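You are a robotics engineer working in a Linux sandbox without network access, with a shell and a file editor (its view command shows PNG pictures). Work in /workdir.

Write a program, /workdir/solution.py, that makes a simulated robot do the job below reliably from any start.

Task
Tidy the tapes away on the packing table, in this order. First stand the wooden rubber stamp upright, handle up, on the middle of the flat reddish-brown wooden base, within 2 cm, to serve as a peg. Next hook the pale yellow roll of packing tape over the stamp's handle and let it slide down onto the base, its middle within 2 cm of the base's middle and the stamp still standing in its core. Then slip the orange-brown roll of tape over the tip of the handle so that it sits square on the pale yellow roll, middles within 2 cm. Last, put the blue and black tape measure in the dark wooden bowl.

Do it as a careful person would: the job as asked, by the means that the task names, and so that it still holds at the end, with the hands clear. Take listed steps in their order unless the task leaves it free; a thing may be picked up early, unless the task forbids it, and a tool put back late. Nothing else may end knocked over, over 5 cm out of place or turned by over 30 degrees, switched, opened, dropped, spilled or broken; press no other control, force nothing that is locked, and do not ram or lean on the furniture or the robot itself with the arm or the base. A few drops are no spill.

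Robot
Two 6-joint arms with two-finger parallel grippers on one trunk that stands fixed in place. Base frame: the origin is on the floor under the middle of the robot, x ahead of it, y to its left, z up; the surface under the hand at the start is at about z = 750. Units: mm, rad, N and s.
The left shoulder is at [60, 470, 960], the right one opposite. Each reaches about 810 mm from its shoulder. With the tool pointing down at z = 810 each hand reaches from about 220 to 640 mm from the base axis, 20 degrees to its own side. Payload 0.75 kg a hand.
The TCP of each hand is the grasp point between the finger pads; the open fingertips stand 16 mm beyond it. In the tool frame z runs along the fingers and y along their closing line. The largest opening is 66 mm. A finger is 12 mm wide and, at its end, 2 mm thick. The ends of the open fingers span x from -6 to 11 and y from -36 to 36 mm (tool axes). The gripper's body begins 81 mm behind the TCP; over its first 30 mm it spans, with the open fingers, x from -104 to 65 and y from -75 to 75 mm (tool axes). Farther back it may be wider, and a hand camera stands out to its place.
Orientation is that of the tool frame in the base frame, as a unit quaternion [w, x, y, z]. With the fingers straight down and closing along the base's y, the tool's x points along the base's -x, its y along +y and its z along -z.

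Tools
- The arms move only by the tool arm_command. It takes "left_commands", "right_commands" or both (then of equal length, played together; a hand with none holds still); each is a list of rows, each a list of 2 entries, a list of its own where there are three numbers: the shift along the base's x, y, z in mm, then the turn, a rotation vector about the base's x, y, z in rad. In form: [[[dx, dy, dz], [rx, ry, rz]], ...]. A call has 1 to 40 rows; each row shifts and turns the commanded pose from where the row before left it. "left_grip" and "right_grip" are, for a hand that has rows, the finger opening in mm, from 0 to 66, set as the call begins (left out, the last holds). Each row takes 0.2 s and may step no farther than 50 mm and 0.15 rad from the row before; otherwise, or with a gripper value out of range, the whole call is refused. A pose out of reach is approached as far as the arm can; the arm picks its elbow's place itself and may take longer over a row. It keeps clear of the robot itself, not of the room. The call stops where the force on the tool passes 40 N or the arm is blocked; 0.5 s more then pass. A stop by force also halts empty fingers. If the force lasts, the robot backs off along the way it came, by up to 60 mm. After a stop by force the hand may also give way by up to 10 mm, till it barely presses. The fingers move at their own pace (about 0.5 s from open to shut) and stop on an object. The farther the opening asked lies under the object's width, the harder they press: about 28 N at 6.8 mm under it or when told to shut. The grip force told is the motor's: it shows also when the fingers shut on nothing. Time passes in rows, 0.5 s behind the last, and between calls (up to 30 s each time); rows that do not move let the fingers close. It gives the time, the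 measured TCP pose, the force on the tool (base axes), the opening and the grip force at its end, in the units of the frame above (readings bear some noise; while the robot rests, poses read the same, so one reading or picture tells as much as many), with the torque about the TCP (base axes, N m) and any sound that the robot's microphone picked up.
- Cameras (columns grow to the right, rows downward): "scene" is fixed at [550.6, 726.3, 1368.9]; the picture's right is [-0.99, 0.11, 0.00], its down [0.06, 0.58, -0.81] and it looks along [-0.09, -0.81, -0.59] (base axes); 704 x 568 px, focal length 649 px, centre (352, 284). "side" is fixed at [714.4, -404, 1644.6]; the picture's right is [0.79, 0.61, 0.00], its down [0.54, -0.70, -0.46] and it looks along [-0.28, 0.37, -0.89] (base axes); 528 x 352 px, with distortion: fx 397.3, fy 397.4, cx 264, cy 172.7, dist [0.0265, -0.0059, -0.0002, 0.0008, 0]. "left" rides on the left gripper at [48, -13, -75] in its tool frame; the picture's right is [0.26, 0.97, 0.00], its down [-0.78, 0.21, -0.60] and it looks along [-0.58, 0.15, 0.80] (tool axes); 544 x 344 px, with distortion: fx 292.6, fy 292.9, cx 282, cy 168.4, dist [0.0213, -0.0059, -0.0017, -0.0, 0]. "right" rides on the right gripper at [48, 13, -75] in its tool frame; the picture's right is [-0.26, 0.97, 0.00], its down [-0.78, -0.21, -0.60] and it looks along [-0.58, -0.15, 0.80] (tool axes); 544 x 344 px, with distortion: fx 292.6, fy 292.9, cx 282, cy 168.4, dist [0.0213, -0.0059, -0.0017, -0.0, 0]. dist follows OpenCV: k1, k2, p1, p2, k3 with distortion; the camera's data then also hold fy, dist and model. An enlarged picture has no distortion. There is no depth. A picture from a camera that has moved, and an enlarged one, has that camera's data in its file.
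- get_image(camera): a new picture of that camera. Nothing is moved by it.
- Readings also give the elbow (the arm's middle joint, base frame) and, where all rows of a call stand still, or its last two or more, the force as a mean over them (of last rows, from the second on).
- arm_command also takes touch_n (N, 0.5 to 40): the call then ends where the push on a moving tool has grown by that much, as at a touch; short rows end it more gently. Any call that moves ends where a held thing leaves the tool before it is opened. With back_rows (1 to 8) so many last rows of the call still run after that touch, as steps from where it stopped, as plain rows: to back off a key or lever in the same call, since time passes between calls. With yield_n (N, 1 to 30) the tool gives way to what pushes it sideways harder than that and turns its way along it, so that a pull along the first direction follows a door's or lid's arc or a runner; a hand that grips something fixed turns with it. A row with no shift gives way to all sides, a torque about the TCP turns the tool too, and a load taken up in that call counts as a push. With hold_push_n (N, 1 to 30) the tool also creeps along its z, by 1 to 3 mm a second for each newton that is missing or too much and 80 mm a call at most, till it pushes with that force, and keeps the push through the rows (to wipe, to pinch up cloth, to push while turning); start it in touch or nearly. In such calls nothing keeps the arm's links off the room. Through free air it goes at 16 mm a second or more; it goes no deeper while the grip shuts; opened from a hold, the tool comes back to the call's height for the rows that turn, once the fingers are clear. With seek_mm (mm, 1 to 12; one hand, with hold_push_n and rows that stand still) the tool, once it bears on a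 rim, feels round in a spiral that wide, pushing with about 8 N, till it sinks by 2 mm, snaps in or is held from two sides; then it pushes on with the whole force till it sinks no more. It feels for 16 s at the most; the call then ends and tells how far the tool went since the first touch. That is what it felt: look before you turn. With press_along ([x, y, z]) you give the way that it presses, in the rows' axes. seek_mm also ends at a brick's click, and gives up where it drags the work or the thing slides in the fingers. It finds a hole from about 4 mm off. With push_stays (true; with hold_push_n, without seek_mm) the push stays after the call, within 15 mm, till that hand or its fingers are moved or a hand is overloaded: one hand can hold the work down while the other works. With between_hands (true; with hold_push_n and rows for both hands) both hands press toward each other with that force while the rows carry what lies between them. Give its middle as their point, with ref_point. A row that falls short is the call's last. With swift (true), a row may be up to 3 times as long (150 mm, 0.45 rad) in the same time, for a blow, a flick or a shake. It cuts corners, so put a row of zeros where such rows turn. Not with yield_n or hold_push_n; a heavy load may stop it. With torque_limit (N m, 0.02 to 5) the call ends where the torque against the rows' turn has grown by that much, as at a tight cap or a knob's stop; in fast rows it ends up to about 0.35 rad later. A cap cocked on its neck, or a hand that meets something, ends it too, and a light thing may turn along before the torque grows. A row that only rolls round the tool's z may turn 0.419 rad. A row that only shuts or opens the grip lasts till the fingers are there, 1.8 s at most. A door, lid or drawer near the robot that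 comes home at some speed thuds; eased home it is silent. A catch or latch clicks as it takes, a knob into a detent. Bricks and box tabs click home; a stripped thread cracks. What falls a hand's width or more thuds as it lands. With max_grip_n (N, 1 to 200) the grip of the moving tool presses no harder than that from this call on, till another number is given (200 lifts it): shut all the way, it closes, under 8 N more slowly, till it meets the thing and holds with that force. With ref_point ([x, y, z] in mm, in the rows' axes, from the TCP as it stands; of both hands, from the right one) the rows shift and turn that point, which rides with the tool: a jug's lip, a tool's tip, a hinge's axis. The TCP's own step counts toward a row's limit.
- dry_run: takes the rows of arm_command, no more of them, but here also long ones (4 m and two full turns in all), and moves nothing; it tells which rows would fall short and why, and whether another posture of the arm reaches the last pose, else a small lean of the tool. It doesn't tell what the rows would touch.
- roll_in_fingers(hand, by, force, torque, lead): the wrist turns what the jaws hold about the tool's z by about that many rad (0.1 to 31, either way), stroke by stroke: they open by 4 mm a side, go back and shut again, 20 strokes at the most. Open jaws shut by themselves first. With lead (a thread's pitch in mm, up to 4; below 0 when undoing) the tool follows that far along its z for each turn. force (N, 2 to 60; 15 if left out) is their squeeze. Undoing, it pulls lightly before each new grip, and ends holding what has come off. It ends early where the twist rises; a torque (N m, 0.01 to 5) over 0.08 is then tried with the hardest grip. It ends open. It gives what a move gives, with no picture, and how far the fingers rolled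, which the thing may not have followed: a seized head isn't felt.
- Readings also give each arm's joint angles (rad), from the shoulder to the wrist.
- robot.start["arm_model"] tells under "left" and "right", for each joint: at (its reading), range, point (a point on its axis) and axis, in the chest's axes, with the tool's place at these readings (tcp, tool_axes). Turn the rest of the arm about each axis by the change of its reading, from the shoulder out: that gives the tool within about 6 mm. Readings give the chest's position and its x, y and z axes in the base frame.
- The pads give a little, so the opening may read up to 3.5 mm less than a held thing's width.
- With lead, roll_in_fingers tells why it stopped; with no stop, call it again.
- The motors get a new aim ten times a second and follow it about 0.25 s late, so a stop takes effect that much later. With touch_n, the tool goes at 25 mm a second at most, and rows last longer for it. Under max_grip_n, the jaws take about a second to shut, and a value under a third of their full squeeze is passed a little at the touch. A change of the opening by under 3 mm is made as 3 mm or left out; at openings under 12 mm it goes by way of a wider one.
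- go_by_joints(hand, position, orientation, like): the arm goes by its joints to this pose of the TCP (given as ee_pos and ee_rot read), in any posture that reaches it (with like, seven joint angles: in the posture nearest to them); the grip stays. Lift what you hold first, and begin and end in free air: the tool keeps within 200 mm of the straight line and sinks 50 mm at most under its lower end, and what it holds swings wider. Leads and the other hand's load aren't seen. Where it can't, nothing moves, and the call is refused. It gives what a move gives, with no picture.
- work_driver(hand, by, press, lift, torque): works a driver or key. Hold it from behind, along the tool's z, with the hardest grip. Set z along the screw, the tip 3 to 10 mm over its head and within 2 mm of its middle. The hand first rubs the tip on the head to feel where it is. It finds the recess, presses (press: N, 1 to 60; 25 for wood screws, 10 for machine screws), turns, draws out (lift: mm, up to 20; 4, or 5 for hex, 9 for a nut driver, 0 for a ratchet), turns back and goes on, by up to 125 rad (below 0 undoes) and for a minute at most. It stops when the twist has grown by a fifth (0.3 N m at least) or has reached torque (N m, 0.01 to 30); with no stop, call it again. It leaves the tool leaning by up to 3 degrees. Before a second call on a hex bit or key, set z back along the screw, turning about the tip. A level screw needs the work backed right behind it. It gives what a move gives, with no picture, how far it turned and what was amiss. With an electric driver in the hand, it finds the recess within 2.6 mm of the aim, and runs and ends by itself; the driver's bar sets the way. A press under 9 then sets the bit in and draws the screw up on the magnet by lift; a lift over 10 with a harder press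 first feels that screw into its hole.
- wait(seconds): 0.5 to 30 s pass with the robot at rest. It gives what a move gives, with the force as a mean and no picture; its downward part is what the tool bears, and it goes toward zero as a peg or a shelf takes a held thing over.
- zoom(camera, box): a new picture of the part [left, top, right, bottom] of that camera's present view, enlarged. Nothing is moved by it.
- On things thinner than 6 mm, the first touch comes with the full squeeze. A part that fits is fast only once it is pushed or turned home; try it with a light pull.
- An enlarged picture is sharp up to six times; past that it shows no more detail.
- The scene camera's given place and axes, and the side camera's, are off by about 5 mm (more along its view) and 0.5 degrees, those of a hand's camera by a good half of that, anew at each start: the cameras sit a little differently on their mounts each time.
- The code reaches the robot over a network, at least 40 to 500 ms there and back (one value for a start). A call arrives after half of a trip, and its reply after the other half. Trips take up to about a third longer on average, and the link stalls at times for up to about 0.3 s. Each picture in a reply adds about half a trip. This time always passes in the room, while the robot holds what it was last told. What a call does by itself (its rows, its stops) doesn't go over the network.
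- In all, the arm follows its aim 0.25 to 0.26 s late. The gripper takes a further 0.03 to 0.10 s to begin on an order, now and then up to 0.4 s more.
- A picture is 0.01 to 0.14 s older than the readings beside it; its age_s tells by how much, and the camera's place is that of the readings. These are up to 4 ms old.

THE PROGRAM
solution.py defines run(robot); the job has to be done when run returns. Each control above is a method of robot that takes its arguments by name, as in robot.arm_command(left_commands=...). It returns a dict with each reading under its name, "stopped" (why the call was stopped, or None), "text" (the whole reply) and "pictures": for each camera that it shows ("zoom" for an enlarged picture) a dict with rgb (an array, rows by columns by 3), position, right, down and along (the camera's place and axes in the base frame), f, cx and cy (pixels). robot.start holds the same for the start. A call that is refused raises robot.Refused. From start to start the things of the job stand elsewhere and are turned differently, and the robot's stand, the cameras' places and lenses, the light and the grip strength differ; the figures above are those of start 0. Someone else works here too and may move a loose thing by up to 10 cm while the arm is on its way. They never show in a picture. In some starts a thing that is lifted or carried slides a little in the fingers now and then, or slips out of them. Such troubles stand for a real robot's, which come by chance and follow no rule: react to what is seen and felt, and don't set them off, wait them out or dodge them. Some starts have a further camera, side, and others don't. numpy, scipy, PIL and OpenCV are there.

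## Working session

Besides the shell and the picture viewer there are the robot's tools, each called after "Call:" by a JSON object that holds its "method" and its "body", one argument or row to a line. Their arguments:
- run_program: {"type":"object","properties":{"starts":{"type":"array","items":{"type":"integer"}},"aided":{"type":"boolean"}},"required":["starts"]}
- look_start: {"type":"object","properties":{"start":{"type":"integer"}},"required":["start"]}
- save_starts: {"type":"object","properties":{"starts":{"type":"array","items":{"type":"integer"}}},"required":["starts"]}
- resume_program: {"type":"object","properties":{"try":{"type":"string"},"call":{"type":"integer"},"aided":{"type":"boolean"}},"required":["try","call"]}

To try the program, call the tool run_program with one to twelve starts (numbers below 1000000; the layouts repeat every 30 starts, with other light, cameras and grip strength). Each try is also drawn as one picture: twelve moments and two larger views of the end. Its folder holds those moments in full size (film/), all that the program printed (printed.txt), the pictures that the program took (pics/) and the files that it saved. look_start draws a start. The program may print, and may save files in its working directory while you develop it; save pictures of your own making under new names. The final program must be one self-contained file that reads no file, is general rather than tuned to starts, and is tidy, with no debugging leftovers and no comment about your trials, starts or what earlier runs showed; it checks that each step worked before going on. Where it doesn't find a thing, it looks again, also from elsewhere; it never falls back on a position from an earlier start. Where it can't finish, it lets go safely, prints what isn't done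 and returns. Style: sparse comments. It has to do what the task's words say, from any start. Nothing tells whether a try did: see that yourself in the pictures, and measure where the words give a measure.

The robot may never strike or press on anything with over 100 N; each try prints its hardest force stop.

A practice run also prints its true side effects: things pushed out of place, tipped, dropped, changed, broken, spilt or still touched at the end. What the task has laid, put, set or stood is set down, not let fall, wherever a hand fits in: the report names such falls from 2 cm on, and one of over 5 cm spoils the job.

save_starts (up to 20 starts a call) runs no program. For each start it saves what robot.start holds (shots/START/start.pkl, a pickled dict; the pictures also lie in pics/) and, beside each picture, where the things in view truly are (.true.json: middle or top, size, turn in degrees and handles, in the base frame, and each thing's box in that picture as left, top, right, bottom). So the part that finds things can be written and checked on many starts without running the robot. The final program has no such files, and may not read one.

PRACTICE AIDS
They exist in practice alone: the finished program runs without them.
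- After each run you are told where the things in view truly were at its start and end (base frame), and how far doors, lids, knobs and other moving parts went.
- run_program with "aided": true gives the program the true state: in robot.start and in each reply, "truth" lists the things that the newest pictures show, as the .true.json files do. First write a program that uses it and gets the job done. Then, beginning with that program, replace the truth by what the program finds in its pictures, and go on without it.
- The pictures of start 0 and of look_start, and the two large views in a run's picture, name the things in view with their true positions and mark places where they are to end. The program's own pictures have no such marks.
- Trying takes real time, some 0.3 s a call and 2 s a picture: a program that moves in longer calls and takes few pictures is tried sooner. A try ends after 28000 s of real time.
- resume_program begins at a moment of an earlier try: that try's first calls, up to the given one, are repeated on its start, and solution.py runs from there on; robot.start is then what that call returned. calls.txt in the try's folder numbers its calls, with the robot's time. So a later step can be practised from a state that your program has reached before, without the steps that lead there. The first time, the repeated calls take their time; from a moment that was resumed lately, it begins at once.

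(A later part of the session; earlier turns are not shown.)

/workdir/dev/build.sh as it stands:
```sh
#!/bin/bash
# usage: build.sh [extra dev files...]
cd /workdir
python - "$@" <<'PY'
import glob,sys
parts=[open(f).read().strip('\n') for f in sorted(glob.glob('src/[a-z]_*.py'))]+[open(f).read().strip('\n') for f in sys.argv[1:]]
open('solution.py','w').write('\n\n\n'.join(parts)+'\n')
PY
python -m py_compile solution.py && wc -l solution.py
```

```bash
cd /workdir; dev/build.sh; awk 'length>120' solution.py; grep -nE "pickle|open\(|truth|aided" solution.py; cat src/c_vision.py
```

```text
1465 solution.py

# ---------------------------------------------------------------- seeing

# Mean and spread of log(R/G), log(G/B) and log(brightness), all relative to the white paper.
COLOURS = {
    'yellow': ((0.08, 0.42, -0.33), (0.05, 0.17, 0.35)),
    'orange': ((0.33, 0.5, -0.6), (0.09, 0.22, 0.4)),
    'print': ((0.27, -0.1, -0.65), (0.12, 0.1, 0.45)),
    'beech': ((0.25, 0.35, -0.43), (0.07, 0.13, 0.35)),
    'teak': ((0.39, 0.37, -0.9), (0.07, 0.12, 0.35)),
    'blue': ((-0.17, -0.35, -0.9), (0.14, 0.16, 0.55)),
    'black': ((0.02, 0.03, -1.25), (0.07, 0.09, 0.45)),
    'dark wood': ((0.3, 0.18, -1.85), (0.12, 0.12, 0.55)),
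}
OPPONENT = np.float32([[0.33, 0.33, 0.33], [1.5, -1.5, 0], [0, 1.2, -1.2]])


def blur(image, sigma):
    return cv2.GaussianBlur(image, (0, 0), sigma)


def read_at(image, uv):
    uv = np.float32(uv)
    values = cv2.remap(image, uv.reshape(-1, uv.shape[-2], 2), None, cv2.INTER_LINEAR,
                       borderMode=cv2.BORDER_REPLICATE)
    return values.reshape(uv.shape[:-1] + image.shape[2:])


def paper_white(rgb):
    pixels = rgb[::3, ::3].reshape(-1, 3) + 1
    low = pixels.min(1)
    pale = pixels[(low > 0.72 * pixels.max(1)) & (low >= np.percentile(low, 50))]
    if len(pale) < 50:
        return np.full(3, np.percentile(pixels, 99), np.float32)
    pale = pale[pale.min(1) > 0.6 * np.percentile(pale.min(1), 90)]
    unclipped = pale[pale.max(1) < 250]
    return np.median(unclipped if len(unclipped) >= 50 else pale, axis=0)


class Camera:
    """A camera's geometry. `blockers` are (shape, pose, margin) that may hide things from it."""

    def __init__(self, picture):
        axes = Rotation.from_matrix(np.c_[picture['right'], picture['down'], picture['along']]).as_matrix()
        self.pose = Pose(picture['position'], axes)
        self.f = np.array([picture['f'], picture.get('fy', picture['f'])])
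        self.centre = np.array([picture['cx'], picture['cy']]) - 0.5
        self.size = np.array(picture['rgb'].shape[1::-1])
        self.blockers = []

    @property
    def eye(self):
        return self.pose.p

    def project(self, points):
        x, y, z = (self.pose.R.T @ points.reshape(-1, 3).T) - (self.eye @ self.pose.R)[:, None]
        z = np.maximum(z, 1)
        uv = np.c_[self.centre[0] + self.f[0] * x / z, self.centre[1] + self.f[1] * y / z]
        return uv.reshape(points.shape[:-1] + (2,))

    def holds(self, uv, border=3):
        room = (self.size - 1) / 2
        return (abs(uv[..., 0] - room[0]) <= room[0] - border) & (abs(uv[..., 1] - room[1]) <= room[1] - border)

    def shows(self, points, border=3):
        seen = self.holds(self.project(points), border)
        for shape, pose, margin in self.blockers:
            if seen.any():
                seen[seen] = ~shape.hides(pose, points[seen], self.eye, margin)
        return seen

    def share(self, shape, pose, border=3):
        """How much of the shape's outline is in view."""
        return self.shows(shape.edges(pose, self.eye)[0], border).mean()

    def open_ground(self, height):
        """A picture of where the view of a level plane is free."""
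        uv = np.stack(np.meshgrid(*(np.arange(4, n, 8) for n in self.size)), -1)
        rays = np.dstack([(uv - self.centre) / self.f, np.ones(uv.shape[:2])]) @ self.pose.R.T
        points = self.eye + rays * (height - self.eye[2]) / rays[..., 2:].clip(max=-0.05)
        return cv2.resize(np.float32(self.shows(points)), tuple(self.size))

    def scale(self, point):
        """Pixels to the millimetre."""
        return self.f[0] / max((point - self.eye) @ self.pose.R[:, 2], 40)

    def normals(self, points, ways):
        return unit(self.project(points + 0.1 * ways) - self.project(points))[:, ::-1] * [1, -1]


class View(Camera):
    def __init__(self, picture):
        super().__init__(picture)
        rgb = picture['rgb']
        if 'dist' in picture:
            K = np.array([[self.f[0], 0, self.centre[0]], [0, self.f[1], self.centre[1]], [0, 0, 1]])
            maps = cv2.initUndistortRectifyMap(K, np.array(picture['dist'], float), None, K,
                                               rgb.shape[1::-1], cv2.CV_32FC1)
            rgb = cv2.remap(rgb, *maps, cv2.INTER_LINEAR, borderMode=cv2.BORDER_REPLICATE)
        self.rgb = np.float32(rgb) / paper_white(np.float32(rgb))
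        self.cache = {}

    def cached(self, key, make):
        if key not in self.cache:
            self.cache[key] = make()
        return self.cache[key]

    def likeness(self, colour):
        def logs():
            rgb = np.log(blur(self.rgb, 1.0) + 0.02)
            return np.dstack([rgb[..., 0] - rgb[..., 1], rgb[..., 1] - rgb[..., 2], rgb.mean(2)])

        def make():
            mean, spread = np.float32(COLOURS[colour])
            return 1 / (1 + (np.sum(((self.cached('logs', logs) - mean) / spread) ** 2, 2) / 8) ** 2)
        return self.cached(colour, make)

    def gradient(self, sigma):
        """Colour gradient relative to the brightness, as (rows, columns, 3) along x and along y."""
        def make():
            image = blur(self.rgb, sigma) @ OPPONENT.T
            level = blur(cv2.dilate(image[..., 0], np.ones((9, 9))), sigma)[..., None] + 0.08
            return [cv2.Sobel(image, -1, *d) * np.float32(np.hypot(sigma, 0.8) / 8) / level for d in ((1, 0), (0, 1))]
        return self.cached(('gradient', sigma), make)

    def edge_field(self, reach):
        """Edge directions as doubled-angle vectors, spread over `reach` pixels."""
        def make():
            sigma = 0.8 if reach < 4 else 1.6
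            gx, gy = self.gradient(sigma)
            xx, yy, xy = (gx * gx).sum(2), (gy * gy).sum(2), (gx * gy).sum(2)
            field = np.dstack([xx - yy, 2 * xy]) / (xx + yy + 0.05 ** 2)[..., None]
            field = blur(field, reach) * np.float32(np.hypot(1, reach / sigma / 2))
            return field / np.maximum(np.linalg.norm(field, axis=2, keepdims=True), 1)
        return self.cached(('field', reach), make)

    def nearest_edges(self, uv, normals, reach):
        """For each point, the offset along its normal to the likeliest edge, and that edge's clarity."""
        sigma = 0.8 if reach < 8 else 1.6
        steps = np.linspace(-reach - 1, reach + 1, int(min(4 * reach, 40)) + 5)
        at = uv[:, None] + steps[:, None] * normals[:, None]
        gx, gy = (read_at(g, at) for g in self.gradient(sigma))
        nx, ny = normals.T[:, :, None, None]
        across = np.linalg.norm(gx * nx + gy * ny, axis=2)
        aside = np.linalg.norm(gx * ny - gy * nx, axis=2)
        before, here, after = across[:, :-2], across[:, 1:-1], across[:, 2:]
        clarity = here ** 2 / (here ** 2 + 4 * aside[:, 1:-1] ** 2 + 0.025 ** 2) * (here >= before) * (here > after)
        best = np.argmax(clarity * here ** 0.3 * np.exp(-(steps[1:-1] / reach) ** 2), axis=1)
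        pick = np.arange(len(uv)), best
        peak = 0.5 * (after - before)[pick] / np.maximum((2 * here - before - after)[pick], 1e-6)
        return steps[best + 1] + peak.clip(-0.5, 0.5) * (steps[1] - steps[0]), clarity[pick]

    def spots(self, shape, pose):
        spots = {}
        for colour, (points, outward) in shape.spots.items():
            points = pose(points)
            facing = np.sum(unit(self.eye - points) * (outward @ pose.R.T), 1) > 0.2
            spots[colour] = points[facing & ~shape.hides(pose, points, self.eye, -1.0)]
        return spots


class Sighting:
    """A fitted pose and its covariance. `match` tells how well the picture bears out a thing that
    is expected there, in shadow or half hidden; `score` is the stricter measure for a free search."""

    def __init__(self, view, shape, pose, doubt):
        self.pose, self.doubt, self.outline, self.colour = pose, doubt, 0.0, 0.0
        points, ways = shape.edges(pose, view.eye)
        uv, seen, scale = view.project(points), view.shows(points), view.scale(pose(shape.middle))
        # Lines that fall together in the picture count once.
        weights = 1 / np.exp(-(cdist(uv, uv) / (0.6 * shape.step * scale)) ** 2).sum(1)
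        self.length = weights[seen].sum()
        self.in_view = self.length / max(weights.sum(), 1)
        if seen.sum() >= 12:
            points, centre, slack = points[seen], points[seen].mean(0), max(1.2, 0.7 * scale)
            offsets, clarity = view.nearest_edges(uv[seen], view.normals(points, ways[seen]), 1.5 * slack)
            agreement = np.minimum(1.3 * clarity, 1) / (1 + (offsets / slack) ** 4)
            self.outline = np.average(agreement, weights=weights[seen])
            likeness = []
            for colour, spots in view.spots(shape, pose).items():
                spots = spots[view.shows(spots)]
                if len(spots):
                    likeness.extend(read_at(view.likeness(colour), view.project(spots)))
            self.colour = np.mean(likeness) if len(likeness) >= 3 else 0.35
            # Distance is told by size, which an outline gives only to a third of a millimetre.
            self.doubt[:3, :3] += np.outer(centre - view.eye, centre - view.eye) * 0.1 / points.var(0).sum()
        self.match = self.outline * self.colour ** 0.2 * min(1, self.in_view / 0.2)
        self.score = self.outline * self.colour ** 0.5 * min(1, self.in_view / 0.6)


def fit(view, shape, start, loose, reaches=(5, 4, 3, 3, 2, 1.3, 1, 1), frame=None, expected=None):
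    """Pull the shape's edges onto the picture's. `loose` is how far, in mm along and rad about
    the axes of the frame, the pose may lie from the expected one, which by default is the start."""
    frame = frame or Pose(start(shape.middle))
    pivot, axes = start.inv()(frame.p), np.kron(np.eye(2), frame.R)
    stiffness = axes @ np.diag(1 / np.square(loose)) @ axes.T
    pose, expected, knowledge = start, expected or start, stiffness
    for reach in reaches:
        points, ways = shape.edges(pose, view.eye)
        seen = view.shows(points)
        if seen.sum() < 12:
            break
        points, normals = points[seen], view.normals(points[seen], ways[seen])
        uv, reach = view.project(points), max(1.5, reach * view.scale(points.mean(0)))
        offsets, clarity = view.nearest_edges(uv, normals, reach)
        pull = np.stack([np.sum((view.project(points + 0.1 * a) - uv) * normals, 1) * 10 for a in (X, Y, Z)], 1)
        J = np.c_[pull, np.cross(points - pose(pivot), pull)]
        noise, step = max(0.5, reach / 4), np.zeros(6)
        for width in (3, 2, 1.5, 1.5):
            weight = clarity / (1 + ((offsets - J @ step) / (width * noise)) ** 2) ** 2
            weight *= min(1, 25 / len(points)) / noise ** 2
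            knowledge = J.T * weight @ J + stiffness
            step = np.linalg.solve(knowledge, J.T @ (weight * offsets) - stiffness @ twist(expected, pose, pivot))
        pose = pose.turned(turn(step[3:]), pose(pivot)).shifted(step[:3])
    return Sighting(view, shape, pose, np.linalg.inv(knowledge))


def promise(view, free, shape, stance, places):
    """For each of these places close together, how like the shape in this stance the picture is there."""
    def mean(values, uv):
        shown = read_at(free, uv) * view.holds(uv)
        return np.sum(values * shown, 1) / (0.8 * shown.sum(1) + 0.2 * shown.shape[1])

    here = places.mean(0)
    pose, shifts = stance.shifted(here - flat(stance(shape.middle))), (places - here)[:, None]
    spots = {c: view.project(p + shifts) for c, p in view.spots(shape, pose).items() if len(p)}
    scores = np.zeros(len(places))
    if spots:
        likeness = [read_at(view.likeness(colour), uv) for colour, uv in spots.items()]
        colour = mean(np.hstack(likeness), np.hstack(list(spots.values())))
        fair = colour > max(0.6 * colour.max(), 0.1)
        if fair.any():
            field = view.edge_field(float(np.clip(2 ** round(np.log2(2.5 * view.scale(pose(shape.middle)))), 1, 8)))
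            points, ways = shape.edges(pose, view.eye)
            nx, ny = view.normals(points, ways).T
            uv = view.project(points + shifts[fair])
            edges = np.sum(read_at(field, uv) * np.c_[nx * nx - ny * ny, 2 * nx * ny], 2)
            scores[fair] = mean(edges, uv) * np.sqrt(colour[fair])
    return scores


def search(view, shape, stances, low, high, loose, keep=6):
    """The likeliest sightings of the shape in one of these stances, its middle between two corners."""
    grid = np.stack(np.meshgrid(*(np.arange(a, b + 1, 4.0) for a, b in zip(low[:2], high[:2])), [0.0]), -1)
    height = stances[0](shape.middle)[2] * Z
    free = view.open_ground(height[2])
    tiles = [grid[i:i + 24, j:j + 24].reshape(-1, 3)
             for i in range(0, grid.shape[0], 24) for j in range(0, grid.shape[1], 24)]
    tiles = [tile[view.holds(view.project(tile + height), -35 * view.scale(tile[0] + height))] for tile in tiles]
    tiles = [tile for tile in tiles if len(tile)]
    if len(tiles) > 10 and len(stances) > 30:
        tiles.sort(key=lambda tile: -max(promise(view, free, shape, s, tile).max() for s in stances[::5]))
        tiles = tiles[:10]
    guesses = []
    for tile in tiles:
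        for stance in stances:
            scores = promise(view, free, shape, stance, tile)
            for _ in range(2):
                place = tile[scores.argmax()]
                if scores.max() > 0.02:
                    guesses.append((scores.max(), stance.shifted(place - flat(stance(shape.middle)))))
                scores[apart(tile, place) < 10] = 0
    chosen = []
    for _, pose in sorted(guesses, key=lambda guess: -guess[0]):
        if len(chosen) < keep and sum(apart(pose.p, other.p) < 20 for other in chosen) <= keep / 2:
            chosen.append(pose)
    return [fit(view, shape, pose, loose) for pose in chosen]
```

Call:
{"method": "run_program", "body": {
  "starts": [2010,2011,2012,2013,2014,2015,2016,2017,2018,2019,2020,2021]
}}

```text
start 2010: the program ran to its end; ended at 303 s after 128 calls; force stops 0; side effects: none; picture: runs/030_start2010/film.png
truly, at the start (base frame, mm): rubber stamp middle [542.0, -340.0, 789.0], turned 90.0 degrees; sanded display base middle [428.0, -77.0, 760.0], turned 45.0 degrees; packing tape roll middle [393.0, -251.0, 774.0], turned 14.0 degrees; brown parcel tape roll middle [408.0, 103.0, 774.0], turned -49.0 degrees; tape measure middle [402.0, 325.0, 783.0], turned 43.0 degrees; wood bowl top [689.0, 111.0, 757.0], turned -4.0 degrees; dark red pen middle [627.0, -37.0, 757.0], turned 78.0 degrees; dark wooden bowl middle [689.0, 111.0, 778.0], turned -4.0 degrees
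truly, at the end (base frame, mm): rubber stamp middle [423.0, -79.0, 809.0], turned -165.0 degrees; sanded display base middle [428.0, -77.0, 760.0], turned 45.0 degrees; packing tape roll middle [425.0, -79.0, 794.0], turned -26.0 degrees; brown parcel tape roll middle [425.0, -83.0, 842.0], turned 8.0 degrees; tape measure middle [697.0, 104.0, 801.0], turned 148.0 degrees; wood bowl top [696.0, 105.0, 757.0], turned -5.0 degrees
All done.

start 2011: the program ran to its end; ended at 319 s after 126 calls; force stops 0; side effects: none; picture: runs/030_start2011/film.png
truly, at the start (base frame, mm): rubber stamp middle [418.0, -377.0, 789.0], turned 90.0 degrees; sanded display base middle [407.0, -30.0, 760.0], turned -19.0 degrees; packing tape roll middle [374.0, -263.0, 774.0], turned 107.0 degrees; brown parcel tape roll middle [336.0, 137.0, 774.0], turned -85.0 degrees; tape measure middle [403.0, 398.0, 783.0], turned -152.0 degrees; wood bowl top [580.0, 150.0, 757.0], turned -99.0 degrees; dark red pen middle [577.0, 13.0, 757.0], turned 78.0 degrees; dark wooden bowl middle [580.0, 150.0, 778.0], turned -99.0 degrees
truly, at the end (base frame, mm): rubber stamp middle [407.0, -33.0, 809.0], turned 45.0 degrees; sanded display base middle [407.0, -30.0, 760.0], turned -19.0 degrees; packing tape roll middle [407.0, -31.0, 794.0], turned 58.0 degrees; brown parcel tape roll middle [407.0, -24.0, 842.0], turned 21.0 degrees; tape measure middle [581.0, 150.0, 801.0], turned -2.0 degrees; wood bowl top [581.0, 150.0, 757.0], turned -99.0 degrees; carving wrapped in paper middle [624.0, -414.0, 766.0], turned 174.0 degrees
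All done.

start 2012: the program ran to its end; ended at 301 s after 136 calls; force stops 0; side effects: none; picture: runs/030_start2012/film.png
truly, at the start (base frame, mm): rubber stamp middle [310.0, -276.0, 789.0], turned 90.0 degrees; sanded display base middle [332.0, 77.0, 760.0], turned -54.0 degrees; packing tape roll middle [309.0, -151.0, 774.0], turned 25.0 degrees; brown parcel tape roll middle [343.0, 331.0, 774.0], turned -22.0 degrees; tape measure middle [489.0, 472.0, 783.0], turned -15.0 degrees; wood bowl top [629.0, 259.0, 757.0], turned 30.0 degrees; dark red pen middle [577.0, 113.0, 757.0], turned 78.0 degrees; dark wooden bowl middle [629.0, 259.0, 778.0], turned 30.0 degrees; carving wrapped in paper middle [624.0, -314.0, 766.0], turned 174.0 degrees; white wrapping sheet middle [697.0, -69.0, 751.0], its own corners [[767.0, -309.0, 751.0], [886.0, 94.0, 751.0], [627.0, 171.0, 752.0], [508.0, -232.0, 750.0]], 100% lying open; white wrapping sheet middle [706.0, -78.0, 751.0], its own corners [[786.0, -314.0, 751.0], [888.0, 93.0, 751.0], [626.0, 158.0, 751.0], [524.0, -249.0, 750.0]], 100% lying open; white wrapping sheet middle [715.0, -72.0, 750.0], its own corners [[805.0, -305.0, 750.0], [889.0, 107.0, 750.0], [625.0, 161.0, 750.0], [541.0, -251.0, 750.0]], 100% lying open; white wrapping sheet middle [722.0, -78.0, 750.0], its own corners [[822.0, -307.0, 750.0], [888.0, 108.0, 750.0], [622.0, 151.0, 750.0], [556.0, -264.0, 750.0]], 100% lying open
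truly, at the end (base frame, mm): rubber stamp middle [335.0, 79.0, 809.0], turned -149.0 degrees; sanded display base middle [332.0, 77.0, 760.0], turned -54.0 degrees; packing tape roll middle [337.0, 81.0, 794.0], turned -109.0 degrees; brown parcel tape roll middle [336.0, 83.0, 842.0], turned -6.0 degrees; tape measure middle [629.0, 259.0, 801.0], turned -14.0 degrees; wood bowl top [630.0, 259.0, 757.0], turned 30.0 degrees
Trying again: the yellow roll has been lost from sight.
All done.

start 2013: the program ran to its end; ended at 240 s after 120 calls; force stops 0; side effects: none; picture: runs/030_start2013/film.png
truly, at the start (base frame, mm): rubber stamp middle [299.0, -281.0, 789.0], turned 90.0 degrees; sanded display base middle [365.0, 40.0, 760.0], turned 80.0 degrees; packing tape roll middle [384.0, -105.0, 774.0], turned -165.0 degrees; brown parcel tape roll middle [340.0, 188.0, 774.0], turned 40.0 degrees; tape measure middle [304.0, 328.0, 783.0], turned -7.0 degrees; wood bowl top [447.0, 403.0, 757.0], turned 175.0 degrees; dark red pen middle [527.0, 63.0, 757.0], turned 78.0 degrees; dark wooden bowl middle [447.0, 403.0, 778.0], turned 175.0 degrees
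truly, at the end (base frame, mm): rubber stamp middle [367.0, 40.0, 809.0], turned -136.0 degrees; sanded display base middle [365.0, 40.0, 760.0], turned 80.0 degrees; packing tape roll middle [369.0, 40.0, 794.0], turned 144.0 degrees; brown parcel tape roll middle [368.0, 42.0, 842.0], turned 74.0 degrees; tape measure middle [447.0, 403.0, 801.0], turned -7.0 degrees; dark wooden bowl middle [447.0, 403.0, 778.0], turned 175.0 degrees; pale pink wrapping sheet middle [582.0, -480.0, 755.0], its own corners [[703.0, -549.0, 751.0], [693.0, -393.0, 763.0], [462.0, -411.0, 758.0], [472.0, -565.0, 756.0]], 100% lying open; carving wrapped in paper middle [574.0, -364.0, 766.0], turned 174.0 degrees; pale pink wrapping sheet middle [604.0, -511.0, 764.0], its own corners [[669.0, -635.0, 764.0], [695.0, -407.0, 776.0], [538.0, -388.0, 781.0], [513.0, -615.0, 750.0]], 100% lying open
All done.

start 2014: the program ran to its end; ended at 251 s after 117 calls; force stops 0; side effects: none; picture: runs/030_start2014/film.png
truly, at the start (base frame, mm): rubber stamp middle [364.0, -389.0, 789.0], turned 90.0 degrees; sanded display base middle [429.0, -21.0, 760.0], turned -75.0 degrees; packing tape roll middle [329.0, -177.0, 774.0], turned -89.0 degrees; brown parcel tape roll middle [359.0, 129.0, 774.0], turned -135.0 degrees; tape measure middle [467.0, 369.0, 783.0], turned -172.0 degrees; wood bowl top [555.0, 258.0, 757.0], turned -72.0 degrees; dark wooden bowl middle [555.0, 258.0, 778.0], turned -72.0 degrees; dark red pen middle [577.0, 13.0, 757.0], turned 78.0 degrees; white wrapping sheet middle [697.0, -169.0, 751.0], its own corners [[767.0, -408.0, 751.0], [886.0, -5.0, 751.0], [627.0, 71.0, 752.0], [508.0, -332.0, 750.0]], 100% lying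 open; white wrapping sheet middle [706.0, -178.0, 751.0], its own corners [[786.0, -414.0, 751.0], [888.0, -7.0, 751.0], [626.0, 59.0, 751.0], [524.0, -349.0, 750.0]], 100% lying open
truly, at the end (base frame, mm): rubber stamp middle [429.0, -21.0, 809.0], turned -133.0 degrees; sanded display base middle [429.0, -21.0, 760.0], turned -75.0 degrees; packing tape roll middle [431.0, -21.0, 794.0], turned -178.0 degrees; brown parcel tape roll middle [431.0, -20.0, 842.0], turned -52.0 degrees; tape measure middle [554.0, 258.0, 801.0], turned 37.0 degrees; wood bowl top [554.0, 258.0, 757.0], turned -71.0 degrees; carving wrapped in paper middle [625.0, -413.0, 766.0], turned 174.0 degrees; dark wooden bowl middle [554.0, 258.0, 778.0], turned -71.0 degrees
All done.

start 2015: the program ran to its end; ended at 231 s after 117 calls; force stops 0; side effects: none; picture: runs/030_start2015/film.png
truly, at the start (base frame, mm): rubber stamp middle [425.0, -349.0, 789.0], turned 90.0 degrees; sanded display base middle [473.0, -58.0, 760.0], turned -81.0 degrees; packing tape roll middle [369.0, -189.0, 774.0], turned -101.0 degrees; brown parcel tape roll middle [421.0, 81.0, 774.0], turned -5.0 degrees; tape measure middle [340.0, 365.0, 783.0], turned -71.0 degrees; wood bowl top [520.0, 305.0, 757.0], turned -15.0 degrees; dark wooden bowl middle [520.0, 305.0, 778.0], turned -15.0 degrees
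truly, at the end (base frame, mm): rubber stamp middle [477.0, -62.0, 809.0], turned -164.0 degrees; sanded display base middle [473.0, -58.0, 760.0], turned -81.0 degrees; packing tape roll middle [480.0, -61.0, 794.0], turned -176.0 degrees; brown parcel tape roll middle [480.0, -64.0, 842.0], turned 27.0 degrees; tape measure middle [520.0, 305.0, 801.0], turned -102.0 degrees; wood bowl top [520.0, 305.0, 757.0], turned -15.0 degrees; dark wooden bowl middle [520.0, 305.0, 778.0], turned -15.0 degrees
All done.

start 2016: the program ran to its end; ended at 294 s after 138 calls; force stops 0; side effects: none; picture: runs/030_start2016/film.png
truly, at the start (base frame, mm): rubber stamp middle [520.0, -360.0, 789.0], turned 90.0 degrees; sanded display base middle [394.0, -91.0, 760.0], turned 146.0 degrees; packing tape roll middle [470.0, -230.0, 774.0], turned 90.0 degrees; brown parcel tape roll middle [348.0, 159.0, 774.0], turned 23.0 degrees; tape measure middle [596.0, 283.0, 783.0], turned 47.0 degrees; wood bowl top [610.0, 99.0, 757.0], turned -11.0 degrees; dark wooden bowl middle [610.0, 99.0, 778.0], turned -11.0 degrees; dark red pen middle [627.0, -37.0, 757.0], turned 78.0 degrees
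truly, at the end (base frame, mm): rubber stamp middle [392.0, -90.0, 809.0], turned 74.0 degrees; sanded display base middle [394.0, -91.0, 760.0], turned 146.0 degrees; packing tape roll middle [393.0, -88.0, 794.0], turned 97.0 degrees; brown parcel tape roll middle [392.0, -90.0, 842.0], turned 139.0 degrees; tape measure middle [612.0, 96.0, 802.0], turned -25.0 degrees; wood bowl top [612.0, 96.0, 757.0], turned -12.0 degrees
Trying again: the left arm stopped in row 5 (left hand): the held thing left the tool; the commanded pose is now the measured one.
All done.

start 2017: the program ran to its end; ended at 333 s after 138 calls; force stops 0; side effects: none; picture: runs/030_start2017/film.png
truly, at the start (base frame, mm): rubber stamp middle [453.0, -176.0, 789.0], turned 90.0 degrees; sanded display base middle [473.0, 24.0, 760.0], turned -179.0 degrees; packing tape roll middle [361.0, -232.0, 774.0], turned 102.0 degrees; brown parcel tape roll middle [335.0, 65.0, 774.0], turned -39.0 degrees; tape measure middle [343.0, 232.0, 783.0], turned 33.0 degrees; wood bowl top [591.0, 185.0, 757.0], turned -93.0 degrees; dark wooden bowl middle [591.0, 185.0, 778.0], turned -93.0 degrees; dark red pen middle [627.0, 13.0, 757.0], turned 78.0 degrees
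truly, at the end (base frame, mm): rubber stamp middle [470.0, 28.0, 809.0], turned -31.0 degrees; sanded display base middle [473.0, 24.0, 760.0], turned -179.0 degrees; packing tape roll middle [469.0, 25.0, 794.0], turned 0.0 degrees; brown parcel tape roll middle [466.0, 25.0, 842.0], turned -122.0 degrees; tape measure middle [591.0, 185.0, 801.0], turned -173.0 degrees; wood bowl top [591.0, 185.0, 757.0], turned -93.0 degrees
Trying again: the right arm stopped in row 4 (right hand): the held thing left the tool; the commanded pose is now the measured one.
All done.

start 2018: the program ran to its end; ended at 259 s after 121 calls; force stops 0; side effects: none; picture: runs/030_start2018/film.png
truly, at the start (base frame, mm): rubber stamp middle [510.0, -419.0, 789.0], turned 90.0 degrees; sanded display base middle [366.0, -1.0, 760.0], turned -68.0 degrees; packing tape roll middle [391.0, -182.0, 774.0], turned 60.0 degrees; brown parcel tape roll middle [361.0, 199.0, 774.0], turned -90.0 degrees; tape measure middle [501.0, 419.0, 783.0], turned -176.0 degrees; wood bowl top [559.0, 283.0, 757.0], turned -31.0 degrees; dark wooden bowl middle [559.0, 283.0, 778.0], turned -31.0 degrees; dark red pen middle [627.0, 13.0, 757.0], turned 78.0 degrees
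truly, at the end (base frame, mm): rubber stamp middle [367.0, -2.0, 809.0], turned 75.0 degrees; sanded display base middle [366.0, -1.0, 760.0], turned -68.0 degrees; packing tape roll middle [371.0, -1.0, 794.0], turned 29.0 degrees; brown parcel tape roll middle [366.0, 2.0, 842.0], turned -56.0 degrees; tape measure middle [561.0, 282.0, 801.0], turned 96.0 degrees; wood bowl top [561.0, 282.0, 757.0], turned -31.0 degrees; dark wooden bowl middle [561.0, 282.0, 778.0], turned -31.0 degrees
All done.

start 2019: the program ran to its end; ended at 246 s after 118 calls; force stops 0; side effects: none; picture: runs/030_start2019/film.png
truly, at the start (base frame, mm): rubber stamp middle [457.0, -352.0, 789.0], turned 90.0 degrees; sanded display base middle [422.0, -95.0, 760.0], turned 63.0 degrees; packing tape roll middle [355.0, -289.0, 774.0], turned 125.0 degrees; brown parcel tape roll middle [314.0, 42.0, 774.0], turned 180.0 degrees; tape measure middle [303.0, 215.0, 783.0], turned -40.0 degrees; wood bowl top [482.0, 297.0, 757.0], turned -10.0 degrees; dark red pen middle [577.0, 13.0, 757.0], turned 78.0 degrees; dark wooden bowl middle [482.0, 297.0, 778.0], turned -10.0 degrees
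truly, at the end (base frame, mm): rubber stamp middle [421.0, -95.0, 809.0], turned 89.0 degrees; sanded display base middle [422.0, -95.0, 760.0], turned 63.0 degrees; packing tape roll middle [422.0, -94.0, 794.0], turned 71.0 degrees; brown parcel tape roll middle [421.0, -95.0, 842.0], turned -167.0 degrees; tape measure middle [480.0, 299.0, 801.0], turned -30.0 degrees; wood bowl top [481.0, 299.0, 757.0], turned -9.0 degrees; dark wooden bowl middle [481.0, 299.0, 778.0], turned -9.0 degrees; carving wrapped in paper middle [624.0, -414.0, 766.0], turned 174.0 degrees
All done.

start 2020: the program ran to its end; ended at 350 s after 137 calls; force stops 0; side effects: none; picture: runs/030_start2020/film.png
truly, at the start (base frame, mm): rubber stamp middle [484.0, -366.0, 789.0], turned 90.0 degrees; sanded display base middle [411.0, -6.0, 760.0], turned 85.0 degrees; packing tape roll middle [327.0, -130.0, 774.0], turned -169.0 degrees; brown parcel tape roll middle [377.0, 171.0, 774.0], turned -152.0 degrees; tape measure middle [333.0, 340.0, 783.0], turned -108.0 degrees; wood bowl top [558.0, 230.0, 757.0], turned 160.0 degrees; dark wooden bowl middle [558.0, 230.0, 778.0], turned 160.0 degrees; dark red pen middle [577.0, 13.0, 757.0], turned 78.0 degrees
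truly, at the end (base frame, mm): rubber stamp middle [414.0, -7.0, 809.0], turned 62.0 degrees; sanded display base middle [411.0, -6.0, 760.0], turned 85.0 degrees; packing tape roll middle [416.0, -9.0, 794.0], turned 120.0 degrees; brown parcel tape roll middle [414.0, -6.0, 842.0], turned 135.0 degrees; tape measure middle [560.0, 229.0, 801.0], turned -167.0 degrees; wood bowl top [560.0, 228.0, 757.0], turned 161.0 degrees
Trying again: the brown roll has been lost from sight.
All done.

start 2021: the program ran to its end; ended at 248 s after 118 calls; force stops 0; side effects: none; picture: runs/030_start2021/film.png
truly, at the start (base frame, mm): rubber stamp middle [448.0, -274.0, 789.0], turned 90.0 degrees; sanded display base middle [425.0, -20.0, 760.0], turned -130.0 degrees; packing tape roll middle [411.0, -158.0, 774.0], turned -89.0 degrees; brown parcel tape roll middle [427.0, 128.0, 774.0], turned 76.0 degrees; tape measure middle [465.0, 364.0, 783.0], turned 66.0 degrees; wood bowl top [578.0, 342.0, 757.0], turned 85.0 degrees; dark wooden bowl middle [578.0, 342.0, 778.0], turned 85.0 degrees; dark red pen middle [577.0, 63.0, 757.0], turned 78.0 degrees
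truly, at the end (base frame, mm): rubber stamp middle [425.0, -22.0, 809.0], turned 49.0 degrees; sanded display base middle [425.0, -20.0, 760.0], turned -130.0 degrees; packing tape roll middle [430.0, -25.0, 794.0], turned -143.0 degrees; brown parcel tape roll middle [430.0, -24.0, 842.0], turned 130.0 degrees; tape measure middle [579.0, 341.0, 801.0], turned 36.0 degrees; wood bowl top [580.0, 341.0, 757.0], turned 85.0 degrees; dark wooden bowl middle [580.0, 341.0, 778.0], turned 85.0 degrees
All done.
```

View /workdir/runs/030_start2017/film.png

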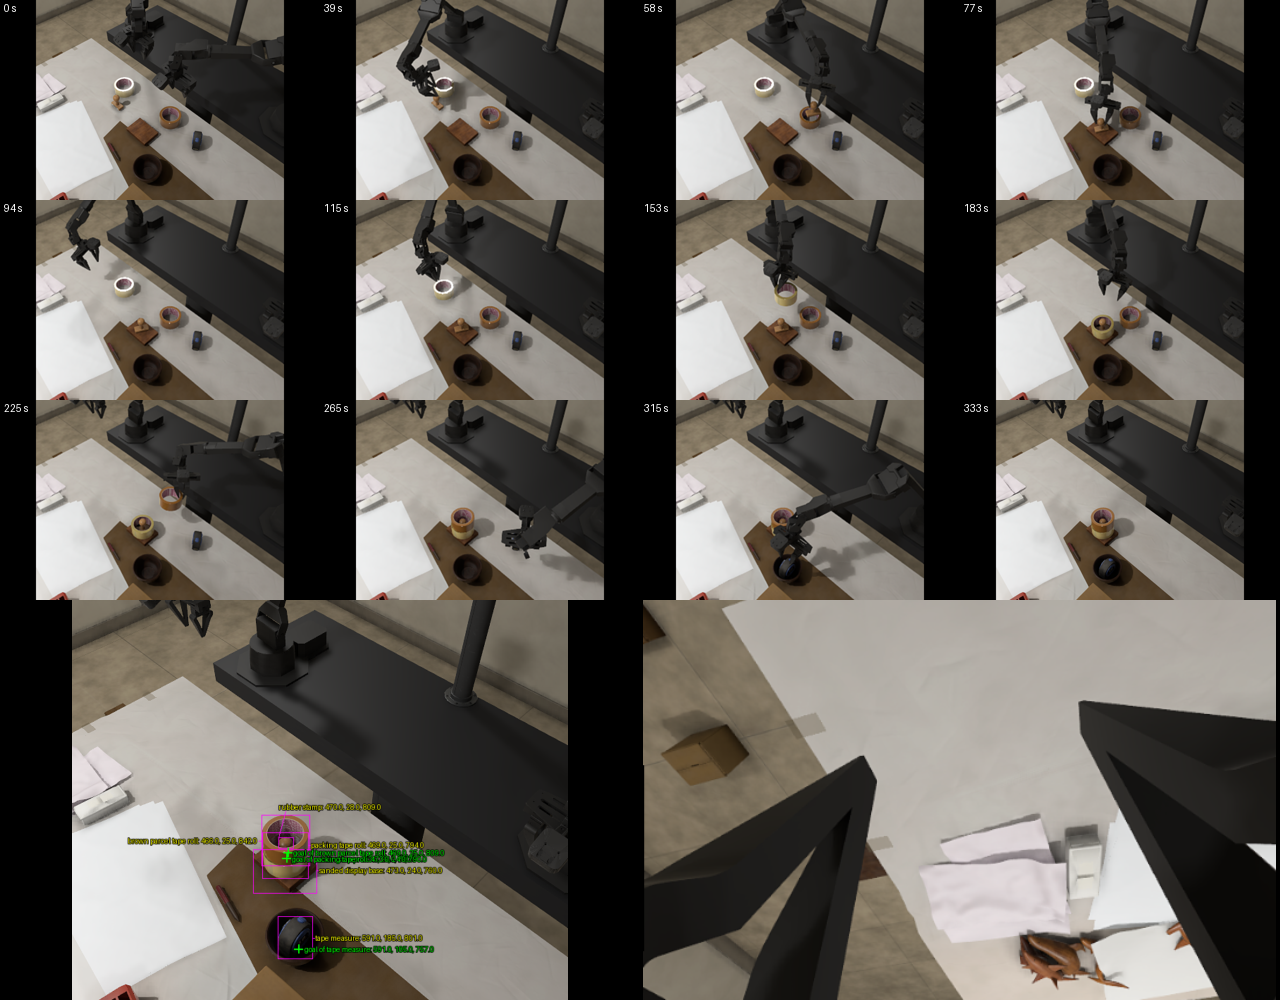

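```bash
cd /workdir; cp solution.py dev/solution_v030.py; ls runs/030_start2017
```

```text
calls.txt
film
film.png
pics
printed.txt
solution.py
```

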